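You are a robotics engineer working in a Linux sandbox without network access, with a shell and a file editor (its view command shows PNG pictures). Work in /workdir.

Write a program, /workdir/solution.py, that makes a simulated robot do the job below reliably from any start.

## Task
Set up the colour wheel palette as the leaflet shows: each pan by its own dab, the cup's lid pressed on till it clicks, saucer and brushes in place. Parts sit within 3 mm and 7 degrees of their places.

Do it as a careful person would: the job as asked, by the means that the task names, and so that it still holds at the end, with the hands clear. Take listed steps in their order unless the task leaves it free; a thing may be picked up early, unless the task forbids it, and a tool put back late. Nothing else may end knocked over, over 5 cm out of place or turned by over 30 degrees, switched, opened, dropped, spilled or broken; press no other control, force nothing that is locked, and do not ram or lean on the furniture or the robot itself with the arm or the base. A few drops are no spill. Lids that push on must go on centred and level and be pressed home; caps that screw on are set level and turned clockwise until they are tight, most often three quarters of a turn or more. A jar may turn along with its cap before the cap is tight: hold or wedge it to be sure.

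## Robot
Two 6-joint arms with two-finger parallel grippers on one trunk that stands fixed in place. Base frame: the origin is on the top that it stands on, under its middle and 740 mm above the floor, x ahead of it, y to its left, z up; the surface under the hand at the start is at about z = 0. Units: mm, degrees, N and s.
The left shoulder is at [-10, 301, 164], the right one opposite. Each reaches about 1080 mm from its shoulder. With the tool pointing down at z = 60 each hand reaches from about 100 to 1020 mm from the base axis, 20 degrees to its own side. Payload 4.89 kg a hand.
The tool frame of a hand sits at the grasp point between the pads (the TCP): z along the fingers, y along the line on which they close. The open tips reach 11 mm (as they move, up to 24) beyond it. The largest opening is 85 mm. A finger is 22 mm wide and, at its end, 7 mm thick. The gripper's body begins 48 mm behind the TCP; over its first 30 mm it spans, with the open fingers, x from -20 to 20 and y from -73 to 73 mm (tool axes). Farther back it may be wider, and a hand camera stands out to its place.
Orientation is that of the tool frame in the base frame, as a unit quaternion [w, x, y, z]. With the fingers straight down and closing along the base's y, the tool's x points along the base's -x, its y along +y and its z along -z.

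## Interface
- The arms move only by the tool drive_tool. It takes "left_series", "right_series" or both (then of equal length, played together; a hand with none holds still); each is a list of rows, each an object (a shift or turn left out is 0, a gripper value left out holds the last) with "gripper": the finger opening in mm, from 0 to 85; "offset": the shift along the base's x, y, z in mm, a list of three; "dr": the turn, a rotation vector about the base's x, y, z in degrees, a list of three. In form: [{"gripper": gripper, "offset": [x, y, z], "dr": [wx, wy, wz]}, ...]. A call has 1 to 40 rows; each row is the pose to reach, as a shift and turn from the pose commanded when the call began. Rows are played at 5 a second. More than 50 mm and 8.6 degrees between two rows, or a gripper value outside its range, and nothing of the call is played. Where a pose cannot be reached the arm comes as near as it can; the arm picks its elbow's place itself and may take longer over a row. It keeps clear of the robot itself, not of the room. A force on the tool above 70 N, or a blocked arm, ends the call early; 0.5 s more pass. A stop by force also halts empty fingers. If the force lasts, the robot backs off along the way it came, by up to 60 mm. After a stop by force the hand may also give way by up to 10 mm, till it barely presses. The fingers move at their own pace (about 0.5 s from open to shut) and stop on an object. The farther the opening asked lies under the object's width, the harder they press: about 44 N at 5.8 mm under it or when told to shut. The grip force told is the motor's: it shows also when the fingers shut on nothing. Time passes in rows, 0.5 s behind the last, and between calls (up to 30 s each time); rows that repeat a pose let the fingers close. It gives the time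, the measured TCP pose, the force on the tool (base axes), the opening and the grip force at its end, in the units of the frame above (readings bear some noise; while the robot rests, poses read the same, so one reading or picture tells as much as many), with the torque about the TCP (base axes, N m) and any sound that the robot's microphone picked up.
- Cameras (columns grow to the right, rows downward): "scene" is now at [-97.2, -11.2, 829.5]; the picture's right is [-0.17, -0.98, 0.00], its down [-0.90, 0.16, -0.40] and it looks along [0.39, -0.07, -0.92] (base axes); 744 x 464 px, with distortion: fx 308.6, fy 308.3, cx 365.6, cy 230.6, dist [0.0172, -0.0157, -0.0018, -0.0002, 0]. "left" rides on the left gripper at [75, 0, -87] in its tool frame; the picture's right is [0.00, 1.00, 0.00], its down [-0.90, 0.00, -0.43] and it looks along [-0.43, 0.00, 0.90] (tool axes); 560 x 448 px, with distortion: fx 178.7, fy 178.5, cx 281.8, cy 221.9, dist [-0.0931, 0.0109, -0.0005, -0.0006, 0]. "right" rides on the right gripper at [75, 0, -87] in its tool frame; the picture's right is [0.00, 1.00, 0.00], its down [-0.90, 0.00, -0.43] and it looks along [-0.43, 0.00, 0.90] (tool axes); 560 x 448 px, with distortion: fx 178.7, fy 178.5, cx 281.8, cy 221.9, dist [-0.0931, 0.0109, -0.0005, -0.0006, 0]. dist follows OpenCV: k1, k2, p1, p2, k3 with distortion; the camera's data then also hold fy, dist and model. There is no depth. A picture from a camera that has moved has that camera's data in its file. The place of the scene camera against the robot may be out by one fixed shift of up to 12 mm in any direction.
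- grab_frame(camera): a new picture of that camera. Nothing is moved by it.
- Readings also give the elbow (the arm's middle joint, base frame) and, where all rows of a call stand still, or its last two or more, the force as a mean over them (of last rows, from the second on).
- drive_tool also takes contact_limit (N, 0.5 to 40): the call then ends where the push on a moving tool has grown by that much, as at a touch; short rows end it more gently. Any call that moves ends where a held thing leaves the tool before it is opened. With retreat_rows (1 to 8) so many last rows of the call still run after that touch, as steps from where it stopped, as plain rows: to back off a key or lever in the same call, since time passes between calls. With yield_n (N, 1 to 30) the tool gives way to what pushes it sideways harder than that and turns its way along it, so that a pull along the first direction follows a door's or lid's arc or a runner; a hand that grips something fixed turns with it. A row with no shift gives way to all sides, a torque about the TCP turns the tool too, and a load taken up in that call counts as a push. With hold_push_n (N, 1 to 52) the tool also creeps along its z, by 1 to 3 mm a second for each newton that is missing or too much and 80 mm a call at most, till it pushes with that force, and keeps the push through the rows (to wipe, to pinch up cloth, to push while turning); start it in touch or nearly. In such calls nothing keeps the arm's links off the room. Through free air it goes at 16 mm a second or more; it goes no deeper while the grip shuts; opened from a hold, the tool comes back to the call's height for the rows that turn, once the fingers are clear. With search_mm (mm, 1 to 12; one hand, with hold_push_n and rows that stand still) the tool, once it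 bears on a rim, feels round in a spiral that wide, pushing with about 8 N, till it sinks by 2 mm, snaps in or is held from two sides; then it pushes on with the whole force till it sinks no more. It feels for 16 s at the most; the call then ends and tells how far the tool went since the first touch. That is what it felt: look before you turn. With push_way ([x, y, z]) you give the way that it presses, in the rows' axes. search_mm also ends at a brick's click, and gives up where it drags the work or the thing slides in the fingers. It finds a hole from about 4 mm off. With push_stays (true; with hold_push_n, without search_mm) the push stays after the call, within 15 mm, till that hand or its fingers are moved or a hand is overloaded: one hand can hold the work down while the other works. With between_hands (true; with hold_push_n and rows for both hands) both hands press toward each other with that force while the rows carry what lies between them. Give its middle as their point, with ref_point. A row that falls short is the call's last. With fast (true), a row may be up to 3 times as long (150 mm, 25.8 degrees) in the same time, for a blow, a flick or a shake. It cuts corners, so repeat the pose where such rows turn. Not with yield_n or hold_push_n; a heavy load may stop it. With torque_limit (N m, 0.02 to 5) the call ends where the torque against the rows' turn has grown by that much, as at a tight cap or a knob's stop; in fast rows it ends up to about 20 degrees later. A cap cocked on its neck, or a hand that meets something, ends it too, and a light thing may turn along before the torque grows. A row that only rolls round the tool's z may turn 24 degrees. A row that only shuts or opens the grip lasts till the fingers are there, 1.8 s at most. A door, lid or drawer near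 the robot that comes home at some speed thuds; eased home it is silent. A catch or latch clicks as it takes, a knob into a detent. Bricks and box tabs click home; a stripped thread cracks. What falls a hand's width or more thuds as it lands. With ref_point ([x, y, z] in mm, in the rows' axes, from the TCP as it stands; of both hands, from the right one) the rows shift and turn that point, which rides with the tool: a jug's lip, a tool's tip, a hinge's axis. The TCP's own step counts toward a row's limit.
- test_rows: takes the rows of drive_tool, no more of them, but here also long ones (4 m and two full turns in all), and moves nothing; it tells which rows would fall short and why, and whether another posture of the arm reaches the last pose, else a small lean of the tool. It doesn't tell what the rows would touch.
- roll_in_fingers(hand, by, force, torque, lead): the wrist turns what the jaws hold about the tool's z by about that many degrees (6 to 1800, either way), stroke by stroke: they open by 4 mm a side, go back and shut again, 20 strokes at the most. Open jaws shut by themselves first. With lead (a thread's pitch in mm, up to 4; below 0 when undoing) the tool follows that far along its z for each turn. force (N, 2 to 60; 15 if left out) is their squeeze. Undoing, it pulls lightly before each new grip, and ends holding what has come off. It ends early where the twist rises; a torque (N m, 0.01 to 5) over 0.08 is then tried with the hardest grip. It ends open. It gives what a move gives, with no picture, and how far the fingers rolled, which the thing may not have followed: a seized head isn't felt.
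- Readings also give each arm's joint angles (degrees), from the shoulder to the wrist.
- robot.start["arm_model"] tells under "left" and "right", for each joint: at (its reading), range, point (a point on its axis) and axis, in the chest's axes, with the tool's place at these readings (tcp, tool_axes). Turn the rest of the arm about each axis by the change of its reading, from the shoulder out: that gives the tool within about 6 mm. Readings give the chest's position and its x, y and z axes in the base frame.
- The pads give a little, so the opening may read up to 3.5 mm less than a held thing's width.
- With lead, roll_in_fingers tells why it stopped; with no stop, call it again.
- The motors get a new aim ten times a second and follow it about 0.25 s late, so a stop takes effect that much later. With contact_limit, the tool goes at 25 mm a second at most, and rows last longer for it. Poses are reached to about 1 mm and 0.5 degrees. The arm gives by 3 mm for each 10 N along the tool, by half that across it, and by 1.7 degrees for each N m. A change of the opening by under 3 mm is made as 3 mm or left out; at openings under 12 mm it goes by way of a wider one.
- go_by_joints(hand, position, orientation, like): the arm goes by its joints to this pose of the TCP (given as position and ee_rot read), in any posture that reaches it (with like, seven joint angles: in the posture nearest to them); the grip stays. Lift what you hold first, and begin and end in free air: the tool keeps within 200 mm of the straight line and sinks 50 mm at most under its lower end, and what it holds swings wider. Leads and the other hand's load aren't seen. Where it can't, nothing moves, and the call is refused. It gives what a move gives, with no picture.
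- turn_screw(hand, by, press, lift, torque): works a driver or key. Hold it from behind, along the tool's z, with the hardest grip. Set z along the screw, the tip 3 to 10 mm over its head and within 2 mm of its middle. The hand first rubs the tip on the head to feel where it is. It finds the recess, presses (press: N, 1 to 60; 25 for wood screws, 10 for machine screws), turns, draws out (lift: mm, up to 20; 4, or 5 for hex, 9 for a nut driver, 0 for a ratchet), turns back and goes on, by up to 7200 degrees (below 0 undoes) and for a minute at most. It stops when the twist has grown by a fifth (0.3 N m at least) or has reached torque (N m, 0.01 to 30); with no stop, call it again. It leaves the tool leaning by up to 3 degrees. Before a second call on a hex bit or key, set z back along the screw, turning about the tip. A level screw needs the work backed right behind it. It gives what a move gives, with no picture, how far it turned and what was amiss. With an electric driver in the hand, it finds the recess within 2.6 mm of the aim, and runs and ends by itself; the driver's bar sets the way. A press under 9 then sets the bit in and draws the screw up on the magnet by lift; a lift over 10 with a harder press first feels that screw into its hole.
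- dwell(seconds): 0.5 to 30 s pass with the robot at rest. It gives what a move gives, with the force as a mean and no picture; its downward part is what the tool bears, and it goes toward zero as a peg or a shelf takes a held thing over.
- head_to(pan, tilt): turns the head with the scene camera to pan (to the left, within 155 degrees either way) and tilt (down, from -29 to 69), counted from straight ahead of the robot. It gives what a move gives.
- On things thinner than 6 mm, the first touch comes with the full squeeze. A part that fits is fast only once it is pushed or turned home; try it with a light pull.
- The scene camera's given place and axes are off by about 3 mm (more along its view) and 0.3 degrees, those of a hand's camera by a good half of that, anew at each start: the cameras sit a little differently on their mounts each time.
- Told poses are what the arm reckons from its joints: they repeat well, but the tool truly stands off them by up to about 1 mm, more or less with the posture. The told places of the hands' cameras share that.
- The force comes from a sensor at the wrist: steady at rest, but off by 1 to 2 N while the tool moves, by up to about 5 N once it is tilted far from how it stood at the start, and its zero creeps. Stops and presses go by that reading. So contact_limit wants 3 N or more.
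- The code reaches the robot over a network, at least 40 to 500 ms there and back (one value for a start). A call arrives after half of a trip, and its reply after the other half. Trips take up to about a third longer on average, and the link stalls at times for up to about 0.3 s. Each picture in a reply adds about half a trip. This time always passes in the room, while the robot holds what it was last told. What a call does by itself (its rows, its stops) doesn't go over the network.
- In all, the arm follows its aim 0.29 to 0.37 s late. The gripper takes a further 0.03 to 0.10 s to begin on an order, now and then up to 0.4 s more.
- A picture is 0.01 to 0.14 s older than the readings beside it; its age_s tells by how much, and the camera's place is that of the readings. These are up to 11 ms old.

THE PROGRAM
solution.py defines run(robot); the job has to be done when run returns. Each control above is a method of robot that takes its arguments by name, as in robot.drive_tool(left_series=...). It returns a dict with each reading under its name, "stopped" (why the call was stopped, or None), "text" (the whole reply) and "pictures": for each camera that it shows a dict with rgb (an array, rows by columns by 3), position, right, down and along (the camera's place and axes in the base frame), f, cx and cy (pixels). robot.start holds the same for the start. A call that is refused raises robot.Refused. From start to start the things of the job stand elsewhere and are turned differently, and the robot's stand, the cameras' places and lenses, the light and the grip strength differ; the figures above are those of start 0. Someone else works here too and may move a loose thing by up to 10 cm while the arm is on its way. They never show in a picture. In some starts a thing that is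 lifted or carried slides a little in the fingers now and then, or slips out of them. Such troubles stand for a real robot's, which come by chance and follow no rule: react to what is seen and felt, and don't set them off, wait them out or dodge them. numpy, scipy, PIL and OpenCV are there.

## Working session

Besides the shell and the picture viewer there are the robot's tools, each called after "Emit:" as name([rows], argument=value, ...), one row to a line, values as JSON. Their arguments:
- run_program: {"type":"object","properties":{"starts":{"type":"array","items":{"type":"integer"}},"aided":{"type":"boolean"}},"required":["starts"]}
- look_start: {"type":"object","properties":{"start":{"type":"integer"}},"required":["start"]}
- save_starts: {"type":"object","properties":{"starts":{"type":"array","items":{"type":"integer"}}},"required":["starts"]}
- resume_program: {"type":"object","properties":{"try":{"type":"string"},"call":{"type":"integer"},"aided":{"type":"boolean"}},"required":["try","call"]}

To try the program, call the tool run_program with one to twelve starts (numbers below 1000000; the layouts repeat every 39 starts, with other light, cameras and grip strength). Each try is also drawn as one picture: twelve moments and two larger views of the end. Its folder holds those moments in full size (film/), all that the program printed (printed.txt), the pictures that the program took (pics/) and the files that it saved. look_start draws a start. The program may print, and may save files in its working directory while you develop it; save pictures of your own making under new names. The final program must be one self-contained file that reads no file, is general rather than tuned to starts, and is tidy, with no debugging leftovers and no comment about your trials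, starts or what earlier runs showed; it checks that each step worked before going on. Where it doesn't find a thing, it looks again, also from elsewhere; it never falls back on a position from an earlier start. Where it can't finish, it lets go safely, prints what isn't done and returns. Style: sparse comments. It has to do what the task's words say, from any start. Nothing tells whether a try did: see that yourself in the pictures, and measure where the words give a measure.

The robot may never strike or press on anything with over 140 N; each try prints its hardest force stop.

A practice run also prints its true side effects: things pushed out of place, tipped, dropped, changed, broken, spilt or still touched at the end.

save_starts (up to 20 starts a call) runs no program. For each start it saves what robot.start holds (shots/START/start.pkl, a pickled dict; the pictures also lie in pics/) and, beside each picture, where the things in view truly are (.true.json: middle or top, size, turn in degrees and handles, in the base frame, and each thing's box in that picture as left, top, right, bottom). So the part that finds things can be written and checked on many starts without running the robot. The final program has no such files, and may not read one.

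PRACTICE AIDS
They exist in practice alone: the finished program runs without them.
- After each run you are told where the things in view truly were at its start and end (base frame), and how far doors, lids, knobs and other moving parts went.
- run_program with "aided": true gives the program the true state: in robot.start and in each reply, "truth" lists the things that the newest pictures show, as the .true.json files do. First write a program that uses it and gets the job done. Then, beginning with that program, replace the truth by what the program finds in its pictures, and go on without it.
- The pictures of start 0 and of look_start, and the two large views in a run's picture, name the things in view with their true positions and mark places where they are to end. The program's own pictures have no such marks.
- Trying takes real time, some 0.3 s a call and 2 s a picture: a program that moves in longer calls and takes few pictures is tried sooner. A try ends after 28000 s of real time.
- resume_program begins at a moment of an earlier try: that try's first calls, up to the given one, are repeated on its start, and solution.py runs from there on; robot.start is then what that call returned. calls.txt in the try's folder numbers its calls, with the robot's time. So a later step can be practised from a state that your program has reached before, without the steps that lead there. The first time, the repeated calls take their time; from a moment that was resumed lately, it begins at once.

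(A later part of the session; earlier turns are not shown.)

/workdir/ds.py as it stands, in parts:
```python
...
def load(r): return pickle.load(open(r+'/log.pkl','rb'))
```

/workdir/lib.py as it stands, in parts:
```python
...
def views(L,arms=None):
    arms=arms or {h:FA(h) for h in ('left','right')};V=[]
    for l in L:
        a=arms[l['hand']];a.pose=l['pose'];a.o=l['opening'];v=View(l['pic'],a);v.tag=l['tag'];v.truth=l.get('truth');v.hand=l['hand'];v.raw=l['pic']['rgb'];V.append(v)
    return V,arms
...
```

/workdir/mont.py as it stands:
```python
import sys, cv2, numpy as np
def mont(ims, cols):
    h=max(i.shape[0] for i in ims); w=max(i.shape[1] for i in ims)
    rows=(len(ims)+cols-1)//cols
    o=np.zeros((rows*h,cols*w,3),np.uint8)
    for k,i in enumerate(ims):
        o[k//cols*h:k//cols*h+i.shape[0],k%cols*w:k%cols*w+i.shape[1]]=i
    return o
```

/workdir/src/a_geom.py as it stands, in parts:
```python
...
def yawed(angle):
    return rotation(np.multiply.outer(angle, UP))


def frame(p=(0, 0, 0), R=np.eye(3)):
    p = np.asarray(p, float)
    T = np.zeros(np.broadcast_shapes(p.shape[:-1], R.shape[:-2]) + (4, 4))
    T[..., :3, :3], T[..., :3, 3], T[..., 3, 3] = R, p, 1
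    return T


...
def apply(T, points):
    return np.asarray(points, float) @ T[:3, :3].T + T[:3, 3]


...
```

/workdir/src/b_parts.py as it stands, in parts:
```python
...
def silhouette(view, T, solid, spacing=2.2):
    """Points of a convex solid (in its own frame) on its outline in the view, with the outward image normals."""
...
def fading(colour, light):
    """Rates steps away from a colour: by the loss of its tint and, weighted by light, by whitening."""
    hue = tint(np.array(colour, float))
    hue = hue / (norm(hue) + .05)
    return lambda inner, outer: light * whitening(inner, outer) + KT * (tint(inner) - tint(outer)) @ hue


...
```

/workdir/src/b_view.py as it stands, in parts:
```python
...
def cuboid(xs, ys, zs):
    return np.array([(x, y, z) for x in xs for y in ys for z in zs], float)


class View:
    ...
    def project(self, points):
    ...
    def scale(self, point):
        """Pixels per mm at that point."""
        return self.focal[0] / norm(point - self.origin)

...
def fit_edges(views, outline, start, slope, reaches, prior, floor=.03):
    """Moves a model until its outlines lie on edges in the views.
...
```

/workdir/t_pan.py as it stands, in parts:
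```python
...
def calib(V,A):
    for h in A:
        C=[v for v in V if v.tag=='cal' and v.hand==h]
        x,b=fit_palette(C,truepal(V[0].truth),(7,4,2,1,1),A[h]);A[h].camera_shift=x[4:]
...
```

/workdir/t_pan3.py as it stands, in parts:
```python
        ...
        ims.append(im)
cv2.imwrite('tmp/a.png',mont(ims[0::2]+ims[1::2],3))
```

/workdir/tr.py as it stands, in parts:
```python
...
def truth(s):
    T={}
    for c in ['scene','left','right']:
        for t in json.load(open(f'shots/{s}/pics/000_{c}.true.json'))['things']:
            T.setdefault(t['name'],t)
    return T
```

```bash
cd /workdir; cat src/b_view.py src/b_palette.py src/b_parts.py
```

```text
# ---------------------------------------------------------------- pictures

def cuboid(xs, ys, zs):
    return np.array([(x, y, z) for x in xs for y in ys for z in zs], float)


class View:
    """A picture with its camera; arm is the one that carries the camera, if any."""

    def __init__(self, picture, arm=None):
        self.rgb = cv2.GaussianBlur(picture['rgb'].astype(np.float32), (0, 0), .45)
        u, _, v = np.linalg.svd(np.array([picture[key] for key in ('right', 'down', 'along')], float))
        self.axes, self.place, self.arm = u @ v, np.array(picture['position'], float), arm
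        self.focal = np.array([picture['f'], picture.get('fy', picture['f'])])
        self.centre = np.array([picture['cx'], picture['cy']])
        self.dist = np.array(picture.get('dist', [0] * 5), float)
        self.open = np.zeros(self.rgb.shape[:2], np.uint8)
        self.open[3:-3, 3:-3] = 1
        if arm:
            self.tool = arm.pose
            self.mask_fingers(arm.reading('opening'))

    def mask_fingers(self, width):
        tip, half = fingertip(width), width / 2 + 1
        for s in (-1, 1):
            finger = cuboid((-11.5, 11.5), (s * half, s * (half + 7.5)), (tip - 42, tip + .5))
            links = np.array([(18, half + 8, tip - 40), (14, half + 24, tip - 48), (-14, half + 24, tip - 44),
                              (-14, half + 8, tip - 26), (-20, half, tip - 42), (20, half, tip - 42),
                              (16, half + 36, -66), (25, half + 36, -95), (25, 10, -95)]) * [1, s, 1]
            for points in (finger, links):
                self.mask(apply(self.tool, points))
        self.mask(apply(self.tool, np.vstack([cuboid([12], (-32, 32), [-47]), cuboid([40], (-40, 40), [-92])])))

    def mask(self, points):
        cv2.fillConvexPoly(self.open, cv2.convexHull(self.project(points).round().astype(np.int32)), 0)

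    @property
    def origin(self):
        return self.place + self.tool[:3, :3] @ self.arm.camera_shift if self.arm else self.place

    def project(self, points):
        local = (points - self.origin) @ self.axes.T
        xy = local[..., :2] / np.maximum(local[..., 2:], norm(local[..., :2])[..., None] / 3 + 1e-6)
        x, y = xy[..., 0], xy[..., 1]
        r = np.minimum(x * x + y * y, 5)
        k1, k2, p1, p2, k3 = self.dist
        gain = 1 + r * (k1 + r * (k2 + r * k3))
        bent = [x * gain + 2 * p1 * x * y + p2 * (r + 2 * x * x), y * gain + p1 * (r + 2 * y * y) + 2 * p2 * x * y]
        return np.stack(bent, -1) * self.focal + self.centre

    @staticmethod
    def lookup(image, uv, how):
        uv = uv.astype(np.float32)
        flat = uv.reshape(-1, uv.shape[-2], 2)
        return cv2.remap(image, flat, None, how).reshape(uv.shape[:-1] + image.shape[2:])

    def colours(self, uv):
        return self.lookup(self.rgb, uv, cv2.INTER_LINEAR)

    def sees(self, uv):
        return self.lookup(self.open, uv, cv2.INTER_NEAREST) > 0

    def scale(self, point):
        """Pixels per mm at that point."""
        return self.focal[0] / norm(point - self.origin)

    def top_view(self, xs, ys, z):
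        uv = self.project(np.stack(np.broadcast_arrays(xs[None], ys[:, None], z), -1))
        return self.colours(uv), self.sees(uv)

    def edges(self, uv, normals, reach, slope):
        """Along each normal, the offset and strength of the best edge; slope rates colour steps."""
        steps = np.arange(-reach - 1, reach + 1.01, 1 / 3)
        line = uv[:, None] + steps[None, :, None] * normals[:, None]
        colours = self.colours(line)
        strength = slope(colours[:, :-4], colours[:, 4:])
        steps = steps[2:-2]
        left, middle, right = strength[:, :-2], strength[:, 1:-1], strength[:, 2:]
        peaks = np.where((middle >= left) & (middle >= right), middle, 0)
        best = (np.arange(len(uv)), (peaks * (1 - .5 * (steps[1:-1] / (reach + 1)) ** 2)).argmax(1))
        curve = np.minimum(left[best] - 2 * middle[best] + right[best], -1e-9)
        offset = steps[1:-1][best[1]] + np.clip((left[best] - right[best]) / curve / 2, -1, 1) / 3
        seen = self.sees(uv) & self.sees(uv + normals * (offset[:, None] + 1))
        return offset, np.maximum(peaks[best], 0), seen


def whitening(inner, outer):
    """How much whiter it gets from the inner colour to the outer one."""
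    return (outer.min(-1) - inner.min(-1)) / (inner.mean(-1) + outer.mean(-1) + 30) * 2


def tint(rgb):
    """Colour without its brightness, as two opponent channels."""
    r, g, b = np.moveaxis(rgb / (rgb.sum(-1, keepdims=True) + 25), -1, 0)
    return np.stack([(2 * r - g - b) / 2, (g - b) * .866], -1)


def fit_edges(views, outline, start, slope, reaches, prior, floor=.03):
    """Moves a model until its outlines lie on edges in the views.

    outline(view, x) gives the image normals and a function that maps parameters to the outline's pixels.
    Returns the parameters and, for each view, how well each visible outline point is backed by an edge.
    """
    x = np.array(start, float)
    for reach in reaches:
        matches = []
        for view in views:
            pixels, normals, unit_length = outline(view, x)
            uv = pixels(x)
            span = max(reach * unit_length, 1.4)
            offset, strength, seen = view.edges(uv, normals, span, slope)
            weight = seen * strength / (strength + floor)
            matches.append((pixels, normals, uv + offset[:, None] * normals, weight, seen, span))
        for _ in range(3):
            def misses(x):
                return np.concatenate([dot(m[0](x) - m[2], m[1]) for m in matches] + [prior(x)])

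            miss = misses(x)
            slopes = np.stack([(misses(x + d) - miss) * 100 for d in np.eye(len(x)) / 100], 1)
            weights = np.concatenate([m[3] / (1 + (dot(m[0](x) - m[2], m[1]) * 3.5 / m[5]) ** 2) for m in matches])
            weighted = slopes.T * np.r_[weights, np.ones(len(miss) - len(weights))]
            x = x - np.linalg.solve(weighted @ slopes + .003 * np.eye(len(x)), weighted @ miss)
    return x, [(m[3] * np.exp(-(dot(m[0](x) - m[2], m[1]) / .8) ** 2))[m[4]] for m in matches]


# ---------------------------------------------------------------- the palette

PAINTS = {  # direction of its dab and well on the wheel, colour
    'red': (30, (200, 40, 40)), 'orange': (60, (235, 125, 45)), 'yellow': (90, (240, 205, 55)),
    'blue': (300, (45, 70, 180)), 'purple': (330, (115, 55, 155)), 'pink': (0, (235, 115, 170)),
    'beige': (210, (225, 190, 130)), 'green': (240, (60, 150, 60)), 'teal': (270, (35, 150, 150)),
    'grey': (120, (135, 137, 145)), 'black': (150, (45, 45, 48)), 'brown': (180, (115, 65, 40))}
PALETTE_TOP, WELL_FLOOR, SOCKET_TOP = 15., 9., 36.
DAB = (99.5, 6.9, 16.3)


def palette_outline():
    """Points and outward normals of the dabs' rims and of the round wells, in the palette's frame."""
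    circle = ring(1, count=14)
    points = [(circle * [DAB[1], DAB[2], 0] + [DAB[0], 0, PALETTE_TOP]) @ yawed(a).T for a in range(0, 360, 30)]
    normals = [unit(circle * [DAB[2], DAB[1], 0]) @ yawed(a).T for a in range(0, 360, 30)]
    return np.vstack(points), np.vstack(normals)


def flat_pose(x):
    return frame([x[0], x[1], 0], yawed(x[2]))


def spot_palette(view):
    """Rough place and turn of the wheel of dabs, with a score."""
    step = 3.
    xs, ys = np.arange(30, 600, step), np.arange(-480, 420, step)
    rgb, seen = view.top_view(xs, ys, PALETTE_TOP)
    colour = cv2.GaussianBlur(tint(rgb), (0, 0), 1.)
    colour = (colour - cv2.GaussianBlur(colour, (0, 0), 7.)) * seen[..., None]
    maps = []
    for angle, paint in PAINTS.values():
        hue = tint(np.array(paint, float))
        if norm(hue) > .15:
            along = colour @ unit(hue)
            match = np.clip(along - abs(colour @ unit(hue[::-1] * [1, -1])), 0, .06) / .06
            maps.append((angle, np.pad(cv2.GaussianBlur(match, (0, 0), 1.), 40)))
    best = (0, None)
    for yaw in range(0, 360, 4):
        total = 0
        for angle, match in maps:
            i, j = 40 + np.round(yawed(yaw + angle)[:2, 0] * DAB[0] / step).astype(int)
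            total = total + match[j:j + len(ys), i:i + len(xs)]
        j, i = np.unravel_index(total.argmax(), total.shape)
        if total[j, i] / len(maps) > best[0]:
            best = (total[j, i] / len(maps), np.array([xs[i], ys[j], yaw]))
    return best


def fit_palette(views, start, reaches=(7, 4, 2, 1), arm=None):
    """Refines the palette's (x, y, yaw); given an arm, also where its camera really sits."""
    points, normals = palette_outline()

    def outline(view, x):
        def pixels(x):
            shift = view.tool[:3, :3] @ x[4:] if arm else 0
            return view.project(apply(flat_pose(x), points + x[3] * normals) - shift)

        along = pixels(x + np.eye(len(x))[3]) - pixels(x)
        ahead = view.project(apply(flat_pose(x), points + np.cross(UP, normals)))
        across = unit(ahead - view.project(apply(flat_pose(x), points)))[:, ::-1] * [1, -1]
        return pixels, across * np.sign(dot(across, along))[:, None], view.scale(np.r_[x[:2], 0])

    x, backing = fit_edges(views, outline, np.r_[start, np.zeros(4 if arm else 1)], whitening, reaches,
                           lambda x: x[3:] * [1, .05, .05, .05][:len(x) - 3], floor=.05)
    return x, np.concatenate(backing)


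# ---------------------------------------------------------------- the parts

def silhouette(view, T, solid, spacing=2.2):
    """Points of a convex solid (in its own frame) on its outline in the view, with the outward image normals."""
    uv = view.project(apply(T, solid))
    order = cv2.convexHull(uv.astype(np.float32), returnPoints=False)[:, 0]
    order = np.r_[order, order[0]]
    length = np.r_[0, np.cumsum(norm(np.diff(uv[order], axis=0)))]
    count = int(np.clip(length[-1] / spacing, 24, 70))
    at = np.interp((np.arange(count) + .5) / count * length[-1], length, np.arange(len(order)))
    a, b, t = order[at.astype(int)], order[at.astype(int) + 1], at[:, None] % 1
    normals = unit(uv[b] - uv[a])[:, ::-1] * [1, -1]
    return solid[a] * (1 - t) + solid[b] * t, normals * np.sign(dot(normals, uv[a] - uv.mean(0)))[:, None]


def moved(T, x, pivot):
    """The pose T, turned by x[3:6] about its point pivot and shifted by x[:3]."""
    R = rotation(x[3:6]) @ T[:3, :3]
    return frame(apply(T, pivot) + x[:3] - R @ pivot, R)


def fit_solid(views, T, solid, slope, reaches, prior):
    pivot = solid.mean(0)

    def outline(view, x):
        points, normals = silhouette(view, moved(T, x, pivot), solid)

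        def pixels(x):
            return view.project(apply(moved(T, x, pivot), points)) + x[6] * normals

        return pixels, normals, view.scale(apply(T, pivot))

    x, backing = fit_edges(views, outline, np.zeros(7), slope, reaches,
                           lambda x: np.r_[prior(moved(T, x, pivot)), x[6] * 3])
    return moved(T, x, pivot), backing


CAKE = cuboid((-15.5, 15.5), (-9.5, 9.5), (16, 17))


def fading(colour, light):
    """Rates steps away from a colour: by the loss of its tint and, weighted by light, by whitening."""
    hue = tint(np.array(colour, float))
    hue = hue / (norm(hue) + .05)
    return lambda inner, outer: light * whitening(inner, outer) + KT * (tint(inner) - tint(outer)) @ hue


def spot_cakes(views, centre, half=240., count=30):
    """Poses at which the views show an even rectangle of a pan's size with sharp, straight sides."""
    step = 1.25
    xs, ys = (c + np.arange(-half, half, step) for c in centre[:2])
    tops = [view.top_view(xs, ys, 21.) for view in views]
    layers = [np.dstack([np.log(rgb.mean(-1) + 20), 2.5 * tint(rgb)]).astype(np.float32) for rgb, _ in tops]
    size, angles, maps = (len(xs), len(ys)), range(0, 180, 10), []

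    def size_of(image):
        return np.sqrt(cv2.transform(image * image, np.ones((1, 3))))

    for angle in angles:
        turn = cv2.getRotationMatrix2D((len(xs) / 2, len(ys) / 2), angle, 1)
        total = 0
        for image, (_, seen) in zip(layers, tops):
            image = cv2.warpAffine(image, turn, size)
            kernel = np.array([[-.5, 0, 1, 0, -.5]])
            bends = [cv2.filter2D(cv2.blur(image, (1, 3)), -1, kernel), cv2.filter2D(cv2.blur(image, (3, 1)), -1, kernel.T)]
            busy = size_of(bends[0]) + size_of(bends[1])
            inside = cv2.blur(busy, (15, 5)) * 1.3 + .006
            sides = []
            for bend, axis, window, slack, offset in ((bends[0], 1, (1, 11), (1, 3), 13), (bends[1], 0, (19, 1), (3, 1), 8)):
                line = cv2.dilate(size_of(cv2.blur(bend, window)), np.ones(slack))
                clutter = cv2.dilate(cv2.blur(busy, window), np.ones(slack))
                sides += [np.roll(line, s, axis) / (np.roll(clutter, s, axis) + inside) for s in (-offset, offset)]
            score = cv2.warpAffine(np.prod(np.array(sides) + .1, 0) ** .25 - .1, turn, size, flags=cv2.WARP_INVERSE_MAP)
            total = total + cv2.dilate(score, np.ones((3, 3))) * seen
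        maps.append(total / np.maximum(sum(seen for _, seen in tops), 1.3))
    best, found = cv2.GaussianBlur(np.max(maps, 0), (0, 0), .8), []
    for _ in range(count):
        j, i = np.unravel_index(best.argmax(), best.shape)
        found.append((best[j, i], frame([xs[i], ys[j], 4.], yawed(angles[np.argmax([m[j, i] for m in maps])]))))
        cv2.circle(best, (int(i), int(j)), 17, 0, -1)
    return found
```

```bash
cd /workdir; cat src/c_arm.py src/x_collect.py
```

```text
# ---------------------------------------------------------------- moving

class Trouble(Exception):
    """A step did not work; the caller looks again and retries."""


class Arm:
    def __init__(self, job, name, side):
        self.job, self.robot, self.name, self.side = job, job.robot, name, side
        self.width = 85.
        self.load = np.zeros((0, 4))
        self.camera_shift = np.zeros(3)

    def reading(self, key):
        return self.job.state[f'{self.name}_{key}']

    @property
    def pose(self):
        w, x, y, z = self.reading('ee_rot')
        return frame(self.reading('position'), Rotation.from_quat([x, y, z, w]).as_matrix())

    @property
    def other(self):
        return next(arm for arm in self.job.arms if arm is not self)

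    def coords(self, T):
        """Inverse of tool_pose, with the yaw unwound to the turn that the wrist really has."""
        lean = swing(-UP, T[:3, 2])
        yaw = heading((rotation(-lean) @ T[:3, :3] @ DOWN)[:, 0])
        posture = Posture(self.side, T[None])
        wound = posture.pan[0] - posture.roll[0]
        return np.r_[T[:3, 3], wound + wrap(yaw - wound), lean[:2]]

    def balls(self, T, width, load):
        local = np.vstack([hand_balls(width), load])
        posture = Posture(self.side, T)
        hand = T[:, None, :3, 3] + local[:, :3] @ T[:, :3, :3].transpose(0, 2, 1)
        centres = np.concatenate([hand, posture.wrist, posture.forearm], 1)
        return centres, np.r_[local[:, 3], 45, 45, 53, [52] * 6], posture

    def clearance(self, T, blocks, width=None, load=None):
        """For each pose, the least room to the robot itself, to the furniture and to the blocks."""
        T = np.reshape(T, (-1, 4, 4))
        p, r, posture = self.balls(T, self.width if width is None else width, self.load if load is None else load)
        own = [(segment_distance(p[:, :-6], a[:, None], b[:, None]) - r[:-6] - size).min(1)
               for a, b, size in posture.bars]
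        q, sizes, away = self.other.balls(self.other.pose[None], self.other.width, self.other.load)
        big, theirs = r > 15, sizes > 15
        near = [(norm(p[:, big, None] - q[0, theirs]) - r[big, None] - sizes[theirs]).min((1, 2)) - 15]
        near += [(segment_distance(p, a[0], b[0]) - r - size).min(1) - 15 for a, b, size in away.bars]
        fixed = np.minimum(segment_distance(p, *MAST) - 20, block_distance(p, STAND)) - 2
        around = np.minimum(self.job.furniture_distance(p), block_distance(p, blocks))
        return np.min([posture.room, np.min(own, 0) - 2, *near, (np.minimum(fixed, around) - r).min(1)], 0)

    def rows(self, poses, width=None):
        start = self.pose
        grip = {} if width is None else {'gripper': float(width)}
        rows, turn = [], np.zeros(3)
        for T in poses:
            short = rotvec(T[:3, :3] @ start[:3, :3].T)
            turn = min((short, short - 360 * unit(short)), key=lambda v: norm(v - turn))
            rows.append({'offset': (T[:3, 3] - start[:3, 3]).tolist(), 'dr': turn.tolist(), **grip})
        return rows

    def drive(self, rows, **options):
        try:
            self.job.state = self.robot.drive_tool(**{self.name + '_series': rows}, **options)
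        except self.robot.Refused as refusal:
            raise Trouble(f'move refused: {refusal}')
        return self.job.state['stopped']

    def off(self, T):
        return norm(self.pose[:3, 3] - T[:3, 3]), norm(rotvec(self.pose[:3, :3] @ T[:3, :3].T))

    def reaches(self, poses):
        poses = poses[np.unique(np.linspace(0, len(poses) - 1, 30).round().astype(int))]
        try:
            reply = self.robot.test_rows(**{self.name + '_series': self.rows(poses)})
        except self.robot.Refused:
            return False
        if 'fall short' in reply['text']: print('   TEST', reply['text'][:230], round(self.width), self.clearance(poses, self.job.blocks()).round()[-12:], self.coords(poses[-1]).round())  # DEBUG
        return 'fall short' not in reply['text']

    @staticmethod
    def sample(corners, step, turn=7.5):
        """Poses along straight legs through the corners, at most step and turn apart."""
        path = []
        for a, b in zip(corners, corners[1:]):
            d = b - a
            count = max(norm(d[:3]) / step, np.hypot(d[3], norm(d[4:])) / turn)
            if count > .02:
                path.append(np.linspace(a, b, int(count) + 2)[1:])
        return [tool_pose(leg) for leg in path or [corners[-1][None]]]

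    def routes(self, a, b):
        """Ever more roundabout ways from a to b, as lists of corners."""
        def lifted(q, z, straight):
            back = UP if straight else -tool_pose(q)[:3, 2]
            return np.r_[q[:3] + back * max(z - q[2], 0) / max(back[2], .5), q[3:]]

        yield [a, b]
        heights = [z for z in (80, 120, 160, 200, 250, 310) if z > min(a[2], b[2]) + 10] or [0]
        for z in heights:
            yield [a, lifted(b, z, False), b]
            yield [a, lifted(a, z, False), b]
            for straight in (False, True):
                yield [a, lifted(a, z, straight), lifted(b, z, straight), b]
        rng = np.random.default_rng(0)
        for k in range(260):
            ends = [lifted(q, q[2] + rng.uniform(0, 40 + k), rng.random() < .4) for q in (a, b)]
            hub = ends[0] + rng.uniform(0, 1, 6) * (ends[1] - ends[0])
            hub[:3] = rng.uniform(250, 470), hub[1] + rng.normal() * (30 + k / 3), rng.uniform(80, 130 + k)
            hub[4:] *= rng.random()
            yield [a, ends[0], hub, ends[1], b]

    def plan(self, goal, width, margin=14.):
        """Routes to the goal, best first; near its ends a route may be as tight as they are."""
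        a, b = self.coords(self.pose), self.coords(goal)
        blocks = self.job.blocks()
        ends = self.clearance(tool_pose([a, b]), blocks, width)
        found, good = [], 0
        for corners in self.routes(a, b):
            path = np.concatenate(self.sample(corners, 14., 7.5))
            gone = np.cumsum(np.r_[0, norm(np.diff(path[:, :3, 3], axis=0))])
            wanted = np.minimum(margin, np.minimum(ends[0] - 1 + gone / 5, ends[1] - 1 + (gone[-1] - gone) / 5))
            lack = max((wanted - self.clearance(path, blocks, width)).max(), 0)
            if lack < margin - 4:
                effort = sum(len(leg) + 1 for leg in self.sample(corners, 45.))
                found.append((effort + 10 * lack, len(found), corners))
                good += lack == 0
                if good >= (1 if len(corners) < 5 else 4):
                    break
        return [corners for _, _, corners in sorted(found)]

    def travel(self, goal, width=None):
        """Goes round all known obstacles to the goal, and brings the fingers to width on the way."""
        if width is not None and width < self.width - 10:
            self.fingers(width)
        for corners in self.plan(goal, self.width if width is None else max(width, self.width))[:5]:
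            legs = self.sample(corners, 36. if len(self.load) else 46.)
            if self.reaches(np.concatenate(legs)):
                break
        else:
            raise Trouble('no clear way')
        poses = []
        for leg in legs:
            if len(leg) > 1:
                last = self.coords(leg[-2]) * .3 + self.coords(leg[-1]) * .7
                leg = np.insert(leg, -1, tool_pose(last), 0)
            poses += list(leg)
        while poses:
            count, start = 0, self.pose[:3, :3]
            while count < min(len(poses), 40) and norm(rotvec(poses[count][:3, :3] @ start.T)) < 165:
                count += 1
            stopped = self.drive(self.rows(poses[:count], width))
            self.width = self.width if width is None else width
            if stopped or self.off(poses[count - 1])[0] > 6:
                raise Trouble(f'stopped on the way: {stopped}')
            poses = poses[count:]

    def line(self, goal, step=15., width=None, **options):
        """A straight move; returns why it was stopped, if it was."""
        poses = self.sample([self.coords(self.pose), self.coords(goal)], step, 5.)[0]
        stopped = self.drive(self.rows(poses, width), **options)
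        self.width = self.width if width is None else width
        return stopped

    def settle(self, goal):
        for _ in range(2):
            shift, turn = self.off(goal)
            if shift > .8 or turn > .6:
                self.line(goal)

    def fingers(self, width):
        self.drive([{'gripper': float(width)}] * 2)
        self.width = max(width, self.reading('opening'))

    def look(self):
        picture = self.robot.grab_frame(camera=self.name)['pictures'][self.name]
        return View(picture, self)

import pickle, time, traceback
def pan_grips(tier):
    G=[]
    leans=range(-15,16,5) if tier==0 else range(-35,66,5)
    extra=[(0,0,0)] if tier<2 else [(s,m,r) for s in (-10,0,10) for m in (-16,0,16) for r in (-12,0,12)]
    for lean in leans:
        R=rotation([0,lean,0])@DOWN;sn=np.sin(np.radians(lean))
        for turn in (0,90,180,270):
            w=22 if turn%180==0 else 34
            for s,m,r in extra:
                if w==34: s=s*.6
                F=np.array([-11*sn+s,0,(8 if tier==0 else 4)+11*abs(sn)+abs(r)*.3])
                g=frame(R=yawed(turn+m))@frame([0,0,10],rotation([r,0,0]))@frame(F-fingertip(w-2)*R[:,2]-[0,0,10],R)
                G.append((abs(lean)/10+abs(s)/4+abs(m)/8+abs(r)/6,g,w+12+abs(m)/2,(lean,turn,s,m,r)))
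    return G
class Job:
    def __init__(s,robot):
        s.robot=robot;s.state=robot.start;s.arms=[Arm(s,'left',1),Arm(s,'right',-1)];s.T={};s.log=[];s.skip=None
        s.upd(robot.start['truth']);s.y0=s.T['colour wheel palette']['centre'][1]
    def upd(s,t):
        if isinstance(t,dict): t=t['things']
        for u in t: s.T[u['name']]=u
    def furniture_distance(s,p):
        x,y,z=p[...,0],p[...,1]-s.y0,p[...,2]
        return np.min([np.max([(440+.55*z-x)*.87,z-270,abs(y)-235],0),700-x,np.max([545-y,z-240,190-x],0),z],0)
    def blocks(s):
        B=[]
        for m,u in s.T.items():
            if m==s.skip: continue
            if 'pan' in m: B.append(block(u['centre'],u['foot_top_z'][1],0,(17,11),u['yaw']))
            elif 'brush' in m: B+=[block(u['centre'],148,8),block(u['centre'],34,12)]
            elif 'palette' in m: B.append(block(u['centre'],36,0,(156,110),u['yaw']))
            else: B.append(block(u['centre'],u['foot_top_z'][1],27))
        return B
    def pic(s,arm,tag):
        r=s.robot.grab_frame(camera=arm.name);s.upd(r['truth'])
        p=dict(r['pictures'][arm.name])
        s.log.append(dict(pic=p,tag=tag,hand=arm.name,pose=arm.pose,opening=arm.reading('opening'),truth=dict(s.T)))
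def run(robot):
    j=Job(robot);L,R=j.arms
    def att(f,*a):
        try: f(*a);return True
        except Trouble as e: print('TROUBLE',e,[np.round(x[:3,3]) for x in a if np.ndim(x)==2]);return False
    def sv(arm,k): return tool_pose([375,j.y0+arm.side*250,220,0,0,0] if k==0 else [370,j.y0+arm.side*400,220,90*arm.side,0,0])
    p=j.T['colour wheel palette'];c=np.array(p['centre'])+yawed(p['yaw'])@[12,0,0]
    for arm in (R,L): att(arm.travel,sv(arm,1),85.);j.pic(arm,'B')
    for arm in (L,R):
        if att(arm.travel,sv(arm,0)): j.pic(arm,'A')
        for yaw in (60,-30,-120):
            yaw*=arm.side
            if att(arm.travel,tool_pose([*(c+yawed(yaw)@[60,0,0])[:2],125,yaw,0,0])): j.pic(arm,'cal')
        for n in list(j.T):
            t=j.T[n];cc=np.array(t['centre'])
            if 'palette' in n or (cc[1]-j.y0)*arm.side<0: continue
            t0=time.time();j.skip=n;B=j.blocks();j.skip=None;found=None
            if 'pan' in n:
                P=frame(cc-[0,0,8],yawed(t['yaw']));tiers=[pan_grips(k) for k in range(3)];backs=(70,24)
            else:
                P=frame([cc[0],cc[1],t['foot_top_z'][0]]);h=105 if 'brush' in n else 44
                tiers=[[(abs(y)/90,tool_pose([0,0,h,y,0,0]),40. if h>50 else 70.,y) for y in range(-180,180,15)]];backs=(110,65) if h>50 else (80,35)
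            for tier in tiers:
                out=[]
                for w in {g[2] for g in tier}:
                    gs=[g for g in tier if g[2]==w];Ts=P@np.array([g[1] for g in gs])
                    cl=np.min([arm.clearance(Ts@frame([0,0,-d]),B,w) for d in (0,24,backs[0])],0)
                    out+=[(g[0]+max(10-k,0)/2,k,T,w,g[3]) for g,k,T in zip(gs,cl,Ts) if k>1.5]
                out.sort(key=lambda o:o[0])
                for o in out[:4]:
                    if att(arm.travel,o[2]@frame([0,0,-backs[0]]),o[3]):
                        if arm.reaches(np.array([o[2]@frame([0,0,-d]) for d in (40,20,0)])): found=o;break
                        print('   no reach',round(o[1],1),o[4])
                if found: break
            print(n,cc,t['tilt'],found and (round(found[1],1),found[4]),round(time.time()-t0,1),j.state['time_s'])
            if not found: continue
            j.pic(arm,'hover '+n)
            if norm(np.array(j.T[n]['centre'])-cc)>5: print('moved',j.T[n]['centre']);continue
            print('  ',arm.line(found[2]@frame([0,0,-backs[1]-t['tilt']/5]),20));j.pic(arm,'near '+n)
            if norm(np.array(j.T[n]['centre'])-cc)>5: print('moved near',j.T[n]['centre'])
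            arm.line(found[2]@frame([0,0,-backs[0]]),30)
        att(arm.travel,sv(arm,1),85.)
    pickle.dump(j.log,open('log.pkl','wb'))
```

```bash
cd /workdir; cat lib.py ds.py t_pan.py t_fit.py
```

```text
import glob
for f in ['a_geom','b_view','b_palette']+[g[4:-3] for g in glob.glob('src/b_parts.py')]: exec(compile(open(f'src/{f}.py').read(),f,'exec'))
from ds import *
from mont import mont
class FA:
    def __init__(s,name): s.name=name;s.camera_shift=np.zeros(3);s.white=np.ones(3)
    def reading(s,k): return s.o
def views(L,arms=None):
    arms=arms or {h:FA(h) for h in ('left','right')};V=[]
    for l in L:
        a=arms[l['hand']];a.pose=l['pose'];a.o=l['opening'];v=View(l['pic'],a);v.tag=l['tag'];v.truth=l.get('truth');v.hand=l['hand'];v.raw=l['pic']['rgb'];V.append(v)
    return V,arms
def truepal(T):
    p=T['colour wheel palette'];return np.r_[(np.array(p['centre'])+yawed(p['yaw'])@[12,0,0])[:2],p['yaw']]
import pickle,glob,re,numpy as np
def runs(): return sorted(glob.glob('runs/01[01]_start*'))
def load(r): return pickle.load(open(r+'/log.pkl','rb'))
from lib import *
import time,pickle
np.set_printoptions(precision=2,suppress=True,linewidth=200)
def calib(V,A):
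    for h in A:
        C=[v for v in V if v.tag=='cal' and v.hand==h]
        x,b=fit_palette(C,truepal(V[0].truth),(7,4,2,1,1),A[h]);A[h].camera_shift=x[4:]
if __name__=='__main__':
  for r in runs():
    V,A=views(load(r));tp=truepal(V[0].truth);calib(V,A)
    for h,sd in (('left',1),('right',-1)):
        S=[v for v in V if v.tag in 'AB' and v.hand==h];T=S[-1].truth
        t=time.time();F=spot_cakes(S,[280,tp[1]+sd*310],count=60);t=time.time()-t
        F=[f for f in F if norm(f[1][:2,3]-tp[:2])>112 and f[1][0,3]<450]
        out=[];hit=set()
        for n,u in T.items():
            if 'pan' in n and (u['centre'][1]-tp[1])*sd>0:
                d=[norm(f[1][:2,3]-u['centre'][:2]) for f in F];k=int(np.argmin(d));hit.add(k)
                out.append(f"{n[:5]} #{k} {F[k][0]:.2f} d{d[k]:.0f} a{wrap(heading(F[k][1][:,0])-u['yaw'],180):.0f}")
        print(r[9:],h,' | '.join(out),'fp',round(max(f[0] for k,f in enumerate(F) if k not in hit),2),round(t,1))
import lib,sys
from t_pan import *
rng=np.random.default_rng(0)
D=[]
for r in runs():
    V,A=views(load(r));calib(V,A)
    for v in V:
        if v.tag.startswith('near') and 'pan' in v.tag:
            n=v.tag[5:];u=v.truth[n];S=[w for w in V if w.hand==v.hand and w.tag in ('A','B','hover '+n,'near '+n)]
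            if u['tilt']<60 and all(w.truth.get(n,u)==u for w in S): D.append((r,n,u,S))
def tilt(T): return angle_between(T[:3,2],UP)
def prior(T): return np.r_[(apply(T,[0,0,8])[2]-13)/8,T[:2,2]*57/PT]
def ev(sel,reaches=(4,3,2,1,1),show=0,**k):
    for a,b in k.items(): setattr(lib,a,b);globals()[a]=b
    E=[];t=time.time();rng=np.random.default_rng(0)
    for r,n,u,S in D:
        T=frame(np.r_[u['centre'][:2]+rng.normal(size=2)*1.5,4],yawed(u['yaw']+rng.normal()*5))
        T,b=fit_solid([S[i] for i in sel],T,lib.CAKE,fading(PAINTS[n.split()[0]][1],LW),reaches,prior)
        E.append(np.r_[apply(T,[0,0,8])-u['centre'],wrap(heading(T[:,0])-u['yaw'],180),tilt(T)-u['tilt'],u['tilt'],min(x.mean() if len(x) else 0 for x in b)])
    E=np.array(E);f=E[:,5]==0
    print(sel,k,round(time.time()-t,1),'mean',E[:,:3].mean(0),'flat p50/95/100',*np.percentile(abs(E[f,:5]),[50,95,100],0).round(1),'tilted',*np.percentile(abs(E[~f,:5]),[50,100],0).round(1))
    if show:
        for e,d in zip(E,D):
            if abs(e[:3]).max()>3 or abs(e[4])>7: print('   ',d[0][9:],d[1],e)
    return E
if __name__=='__main__':
    print(len(D))
    ev([0,1],KT=2,LW=1,PT=40)
    ev([0,1,2]);ev([0,1,2,3],show=1);ev([2,3]);ev([0,2,3]);ev([2])
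```

View /workdir/start0/pics/000_scene.png

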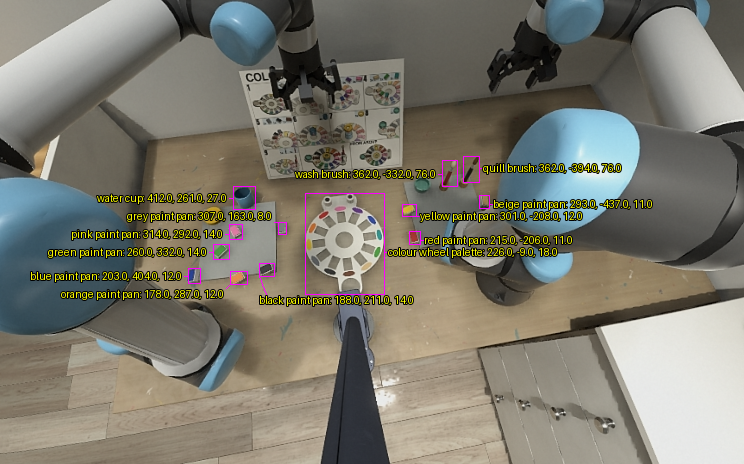

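```bash
cd /workdir; cat mont.py; cat > t_show.py <<'E'
from t_pan import *
import sys
r=sys.argv[1]
V,A=views(load(r));calib(V,A)
ims=[]
for v in V:
    if v.tag.startswith('near') and 'pan' in v.tag:
        n=v.tag[5:];u=v.truth[n]
        c=v.project(np.array([u['centre']]))[0].round().astype(int)
        im=cv2.getRectSubPix(v.raw,(90,90),tuple(map(float,c)))
        im=cv2.resize(im,None,fx=4,fy=4,interpolation=cv2.INTER_CUBIC)
        T=frame(np.array(u['centre'])-[0,0,8],yawed(u['yaw']))
        for p in v.project(apply(T,cuboid((-17,17),(-11,11),(0,16)))):
            q=((p-c+44.5+.5)*4-.5).round().astype(int);cv2.circle(im,tuple(map(int,q)),2,(255,0,0),-1)
        cv2.putText(im,f"{n} {u['tilt']}",(5,15),0,.5,(0,0,0));ims.append(im)
while len(ims)%4: ims.append(ims[0]*0)
cv2.imwrite('tmp/a.png',np.vstack([np.hstack(ims[i:i+4]) for i in range(0,len(ims),4)])[...,::-1])
E
python3 t_show.py runs/011_start0
```

```text
import sys, cv2, numpy as np
def mont(ims, cols):
    h=max(i.shape[0] for i in ims); w=max(i.shape[1] for i in ims)
    rows=(len(ims)+cols-1)//cols
    o=np.zeros((rows*h,cols*w,3),np.uint8)
    for k,i in enumerate(ims):
        o[k//cols*h:k//cols*h+i.shape[0],k%cols*w:k%cols*w+i.shape[1]]=i
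    return o
```

View /workdir/tmp/a.png

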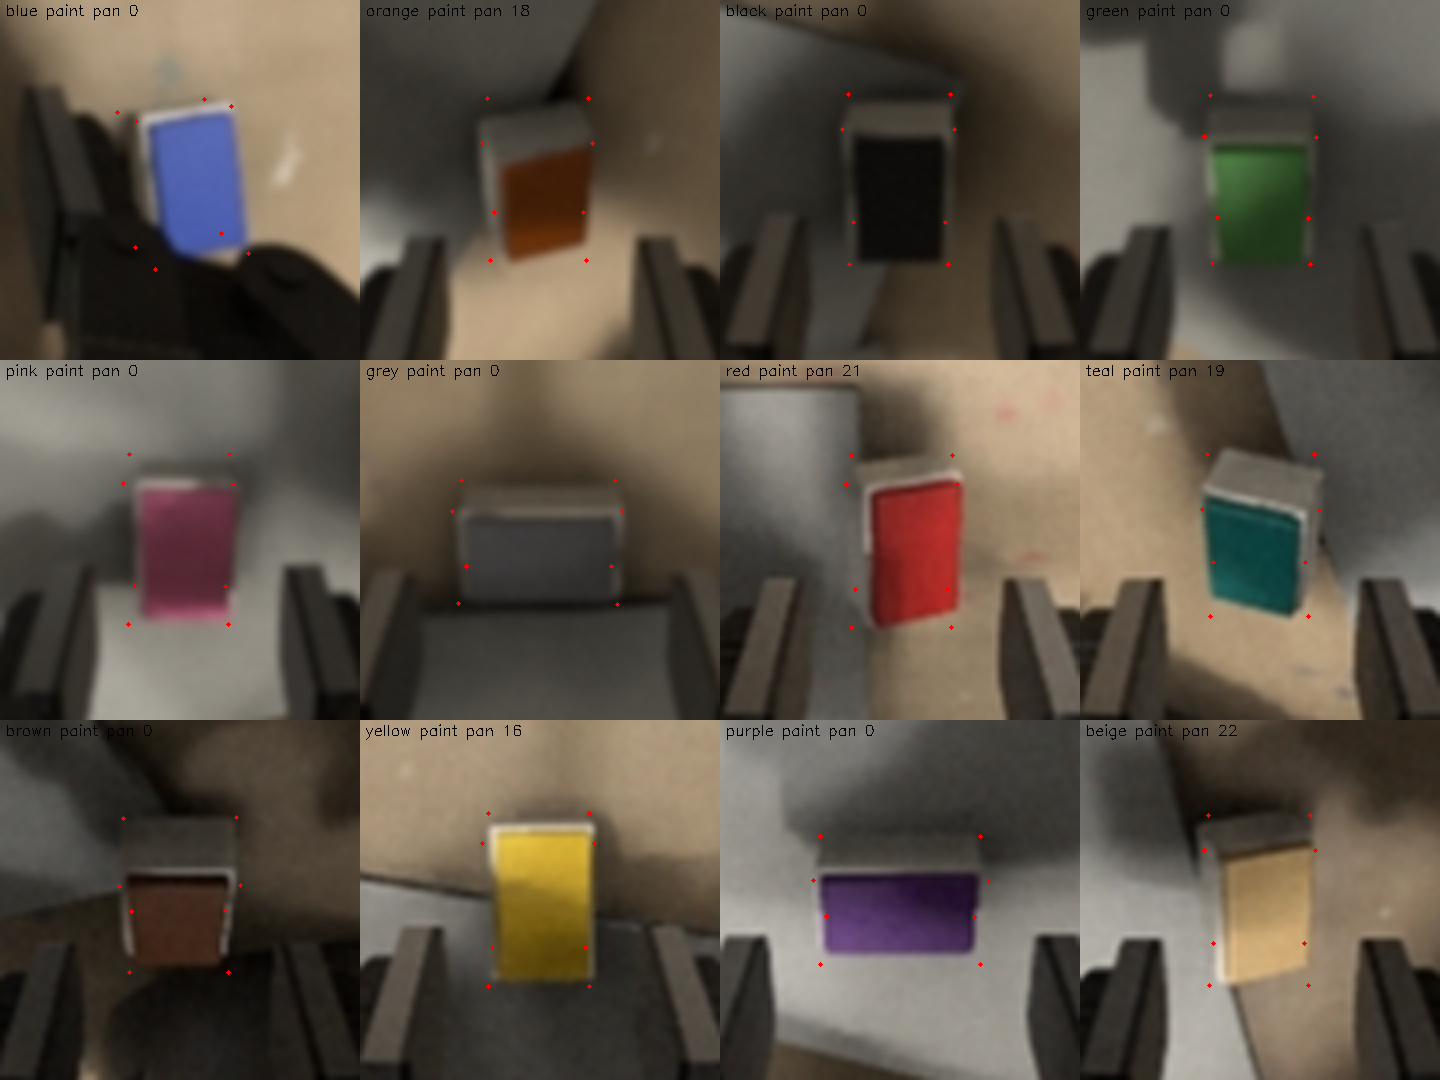

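```bash
cd /workdir; cat > t_dim.py <<'E'
from t_fit import *
lib.KT=2
rows=[]
# joint fit: per pan x,y,yaw ; shared hx,hy,ztop,zbot,bias
res=[]
for r,n,u,S in D:
    if u['tilt']!=0 or n.split()[0] in ('grey','beige','black','brown'): continue
    T0=frame(np.array(u['centre'])-[0,0,8],yawed(u['yaw']))
    def solid(x): return cuboid((-x[3],x[3]),(-x[4],x[4]),(x[5]-TH,x[5]))
    def pose(x): return frame(T0[:3,3]+[x[0],x[1],0],yawed(x[2])@T0[:3,:3])
    TH=float(sys.argv[1])
    def outline(view,x):
        s=solid(x);p,nm=silhouette(view,pose(x),s)
        w=(p-s.min(0))/(s.max(0)-s.min(0))
        def pixels(x):
            s=solid(x);return view.project(apply(pose(x),s.min(0)+w*(s.max(0)-s.min(0))))+x[6]*nm
        return pixels,nm,view.scale(T0[:3,3])
    x,b=fit_edges(S,outline,[0,0,0,15.5,9.5,16,0],fading(PAINTS[n.split()[0]][1],1),(3,2,1,1),lambda x:x[6:]*.3)
    res.append(np.r_[x,np.mean(np.concatenate(b))])
res=np.array(res);print(len(res),np.median(res,0),'\n',res.std(0))
E
for t in 0.3 1 2 3; do python3 t_dim.py $t; done
```

```text
84 [-0.22  0.49 -0.08 16.08 10.01 14.42 -0.5   0.76] 
 [0.73 0.79 0.5  0.93 0.79 1.01 0.64 0.08]
84 [-0.21  0.48 -0.17 16.01  9.95 14.64 -0.53  0.77] 
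 [0.71 0.76 0.5  0.8  0.64 0.91 0.55 0.08]
84 [-0.2   0.44 -0.1  15.81  9.82 15.11 -0.52  0.77] 
 [0.69 0.73 0.51 0.67 0.52 0.77 0.47 0.08]
84 [-0.18  0.46 -0.11 15.65  9.7  15.62 -0.52  0.78] 
 [0.66 0.71 0.51 0.59 0.49 0.75 0.44 0.08]
```

```bash
cd /workdir; sed -i 's/^CAKE = .*/CAKE = cuboid((-15.7, 15.7), (-9.7, 9.7), (12.5, 15.5))/; s/np.r_\[prior(moved(T, x, pivot)), x\[6\] \* 3\]/np.r_[prior(moved(T, x, pivot)), (x[6] + .4) * 3]/' src/b_parts.py; python3 t_fit.py
```

```text
160
[0, 1] {'KT': 2, 'LW': 1, 'PT': 40} 3.8 mean [-0.13  0.34 -0.41] flat p50/95/100 [0.7 0.7 1.1 0.5 3.9] [ 2.8  2.7  3.5  6.1 20.1] [ 5.2  7.3 11.  20.5 31.7] tilted [0.9 0.7 1.2 0.6 1.2] [ 5.5  4.3  5.7  9.4 16.9]
[0, 1, 2] {} 5.5 mean [-0.07  0.31 -0.06] flat p50/95/100 [0.6 0.6 0.6 0.5 3.8] [ 2.1  2.4  2.6  1.5 16.4] [ 3.1  5.3  8.3  8.  31.4] tilted [0.5 0.7 1.  0.6 1. ] [ 6.5  4.1  5.  19.8 23.3]
[0, 1, 2, 3] {} 7.2 mean [-0.16  0.3   0.21] flat p50/95/100 [0.6 0.7 0.5 0.4 2.6] [1.9 1.9 1.4 1.3 9.5] [ 5.9  4.8  6.   1.9 31.5] tilted [0.6 0.7 0.9 0.5 1. ] [ 6.6  3.7  6.  16.8 26. ]
    start35 beige paint pan [-0.41 -2.77  3.02 -1.34 -8.7  11.    0.34]
    start7 brown paint pan [ 1.65  1.15 -1.14  1.08  9.6   0.    0.6 ]
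    start0 pink paint pan [ 0.59 -0.54 -1.07 -0.85 27.67  0.    0.36]
    start0 grey paint pan [ 0.37  4.83 -0.4  -0.32 21.25  0.    0.15]
    start10 green paint pan [-1.   -0.33  0.72  0.19  8.03  0.    0.53]
    start10 beige paint pan [ 1.97 -0.25 -0.89  0.37 31.45  0.    0.27]
    start12 brown paint pan [-5.93  2.49  0.24 -0.58  1.36  0.    0.46]
    start12 yellow paint pan [ 0.97 -0.57 -0.17 -0.51  8.33  0.    0.67]
    start12 beige paint pan [ 2.07  1.35 -0.34 -0.42 21.01  0.    0.46]
    start19 purple paint pan [0.16 0.68 0.   0.81 7.9  0.   0.75]
    start19 beige paint pan [-0.98  3.09  2.51  0.2  19.59 24.    0.25]
    start20 green paint pan [0.71 4.27 2.27 1.32 5.   0.   0.29]
    start20 red paint pan [ 2.63  1.96 -5.96 -0.14  3.65  0.    0.14]
    start20 yellow paint pan [ -0.17  -0.72   2.45  -2.18 -25.96  30.     0.26]
    start23 orange paint pan [ 1.5  -3.22 -0.65 -0.65  6.76  0.    0.37]
    start23 black paint pan [ 3.08  0.43  2.77 -1.    2.99 14.    0.3 ]
    start23 beige paint pan [-1.58  0.93 -0.12 -0.71  8.17 18.    0.35]
    start27 beige paint pan [-0.01 -3.69  3.58  1.92  0.36 18.    0.24]
    start29 blue paint pan [ -6.6    3.11  -6.03  -1.5  -20.08  26.     0.29]
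    start32 blue paint pan [-2.19  0.96 -0.89 16.76 11.55 17.    0.3 ]
    start32 black paint pan [ 0.98  0.69 -4.86  0.23  1.14  0.    0.18]
    start32 pink paint pan [ 0.38  1.53  1.08  1.25 16.46  0.    0.51]
    start6 grey paint pan [-0.33  2.32  1.25  0.28  7.33  0.    0.44]
    start6 beige paint pan [-1.14 -2.12  3.48 -0.63  4.22 12.    0.41]
    start8 teal paint pan [-0.22  0.98  1.03 -1.56  7.25  0.    0.48]
    start8 yellow paint pan [ 1.9  -0.4  -0.56 -0.49  8.2   0.    0.61]
    start9 pink paint pan [ 0.37  0.9   0.73  0.27 15.5   0.    0.35]
    start9 yellow paint pan [ 0.56 -0.62  0.67  0.07  7.1   0.    0.54]
    start9 beige paint pan [-0.07 -1.69  3.81  0.05  2.3  11.    0.22]
[2, 3] {} 4.0 mean [0.05 0.23 0.39] flat p50/95/100 [0.7 0.9 1.  0.5 3.7] [ 2.6  2.6  3.8  1.7 24.4] [ 7.8  5.5 11.8 10.1 44.8] tilted [0.8 0.7 1.5 0.7 2.8] [ 7.5  6.5 11.8 16.2 24.3]
[0, 2, 3] {} 5.6 mean [-0.09  0.34  0.45] flat p50/95/100 [0.7 0.7 0.5 0.4 2.9] [ 2.3  2.3  2.4  1.5 16.7] [ 6.9  5.   8.7  6.8 43.2] tilted [0.6 0.7 0.9 0.5 1.5] [ 7.9  3.3  6.6 15.  26.2]
[2] {} 2.3 mean [-0.08  0.25 -0.25] flat p50/95/100 [0.8 1.  1.6 0.6 5.8] [ 2.9  3.   4.9  4.  26.9] [ 5.5  6.  13.1 12.1 38. ] tilted [1.1 1.1 1.8 1.  4.2] [ 4.3 20.7 13.9 17.  27.9]
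```

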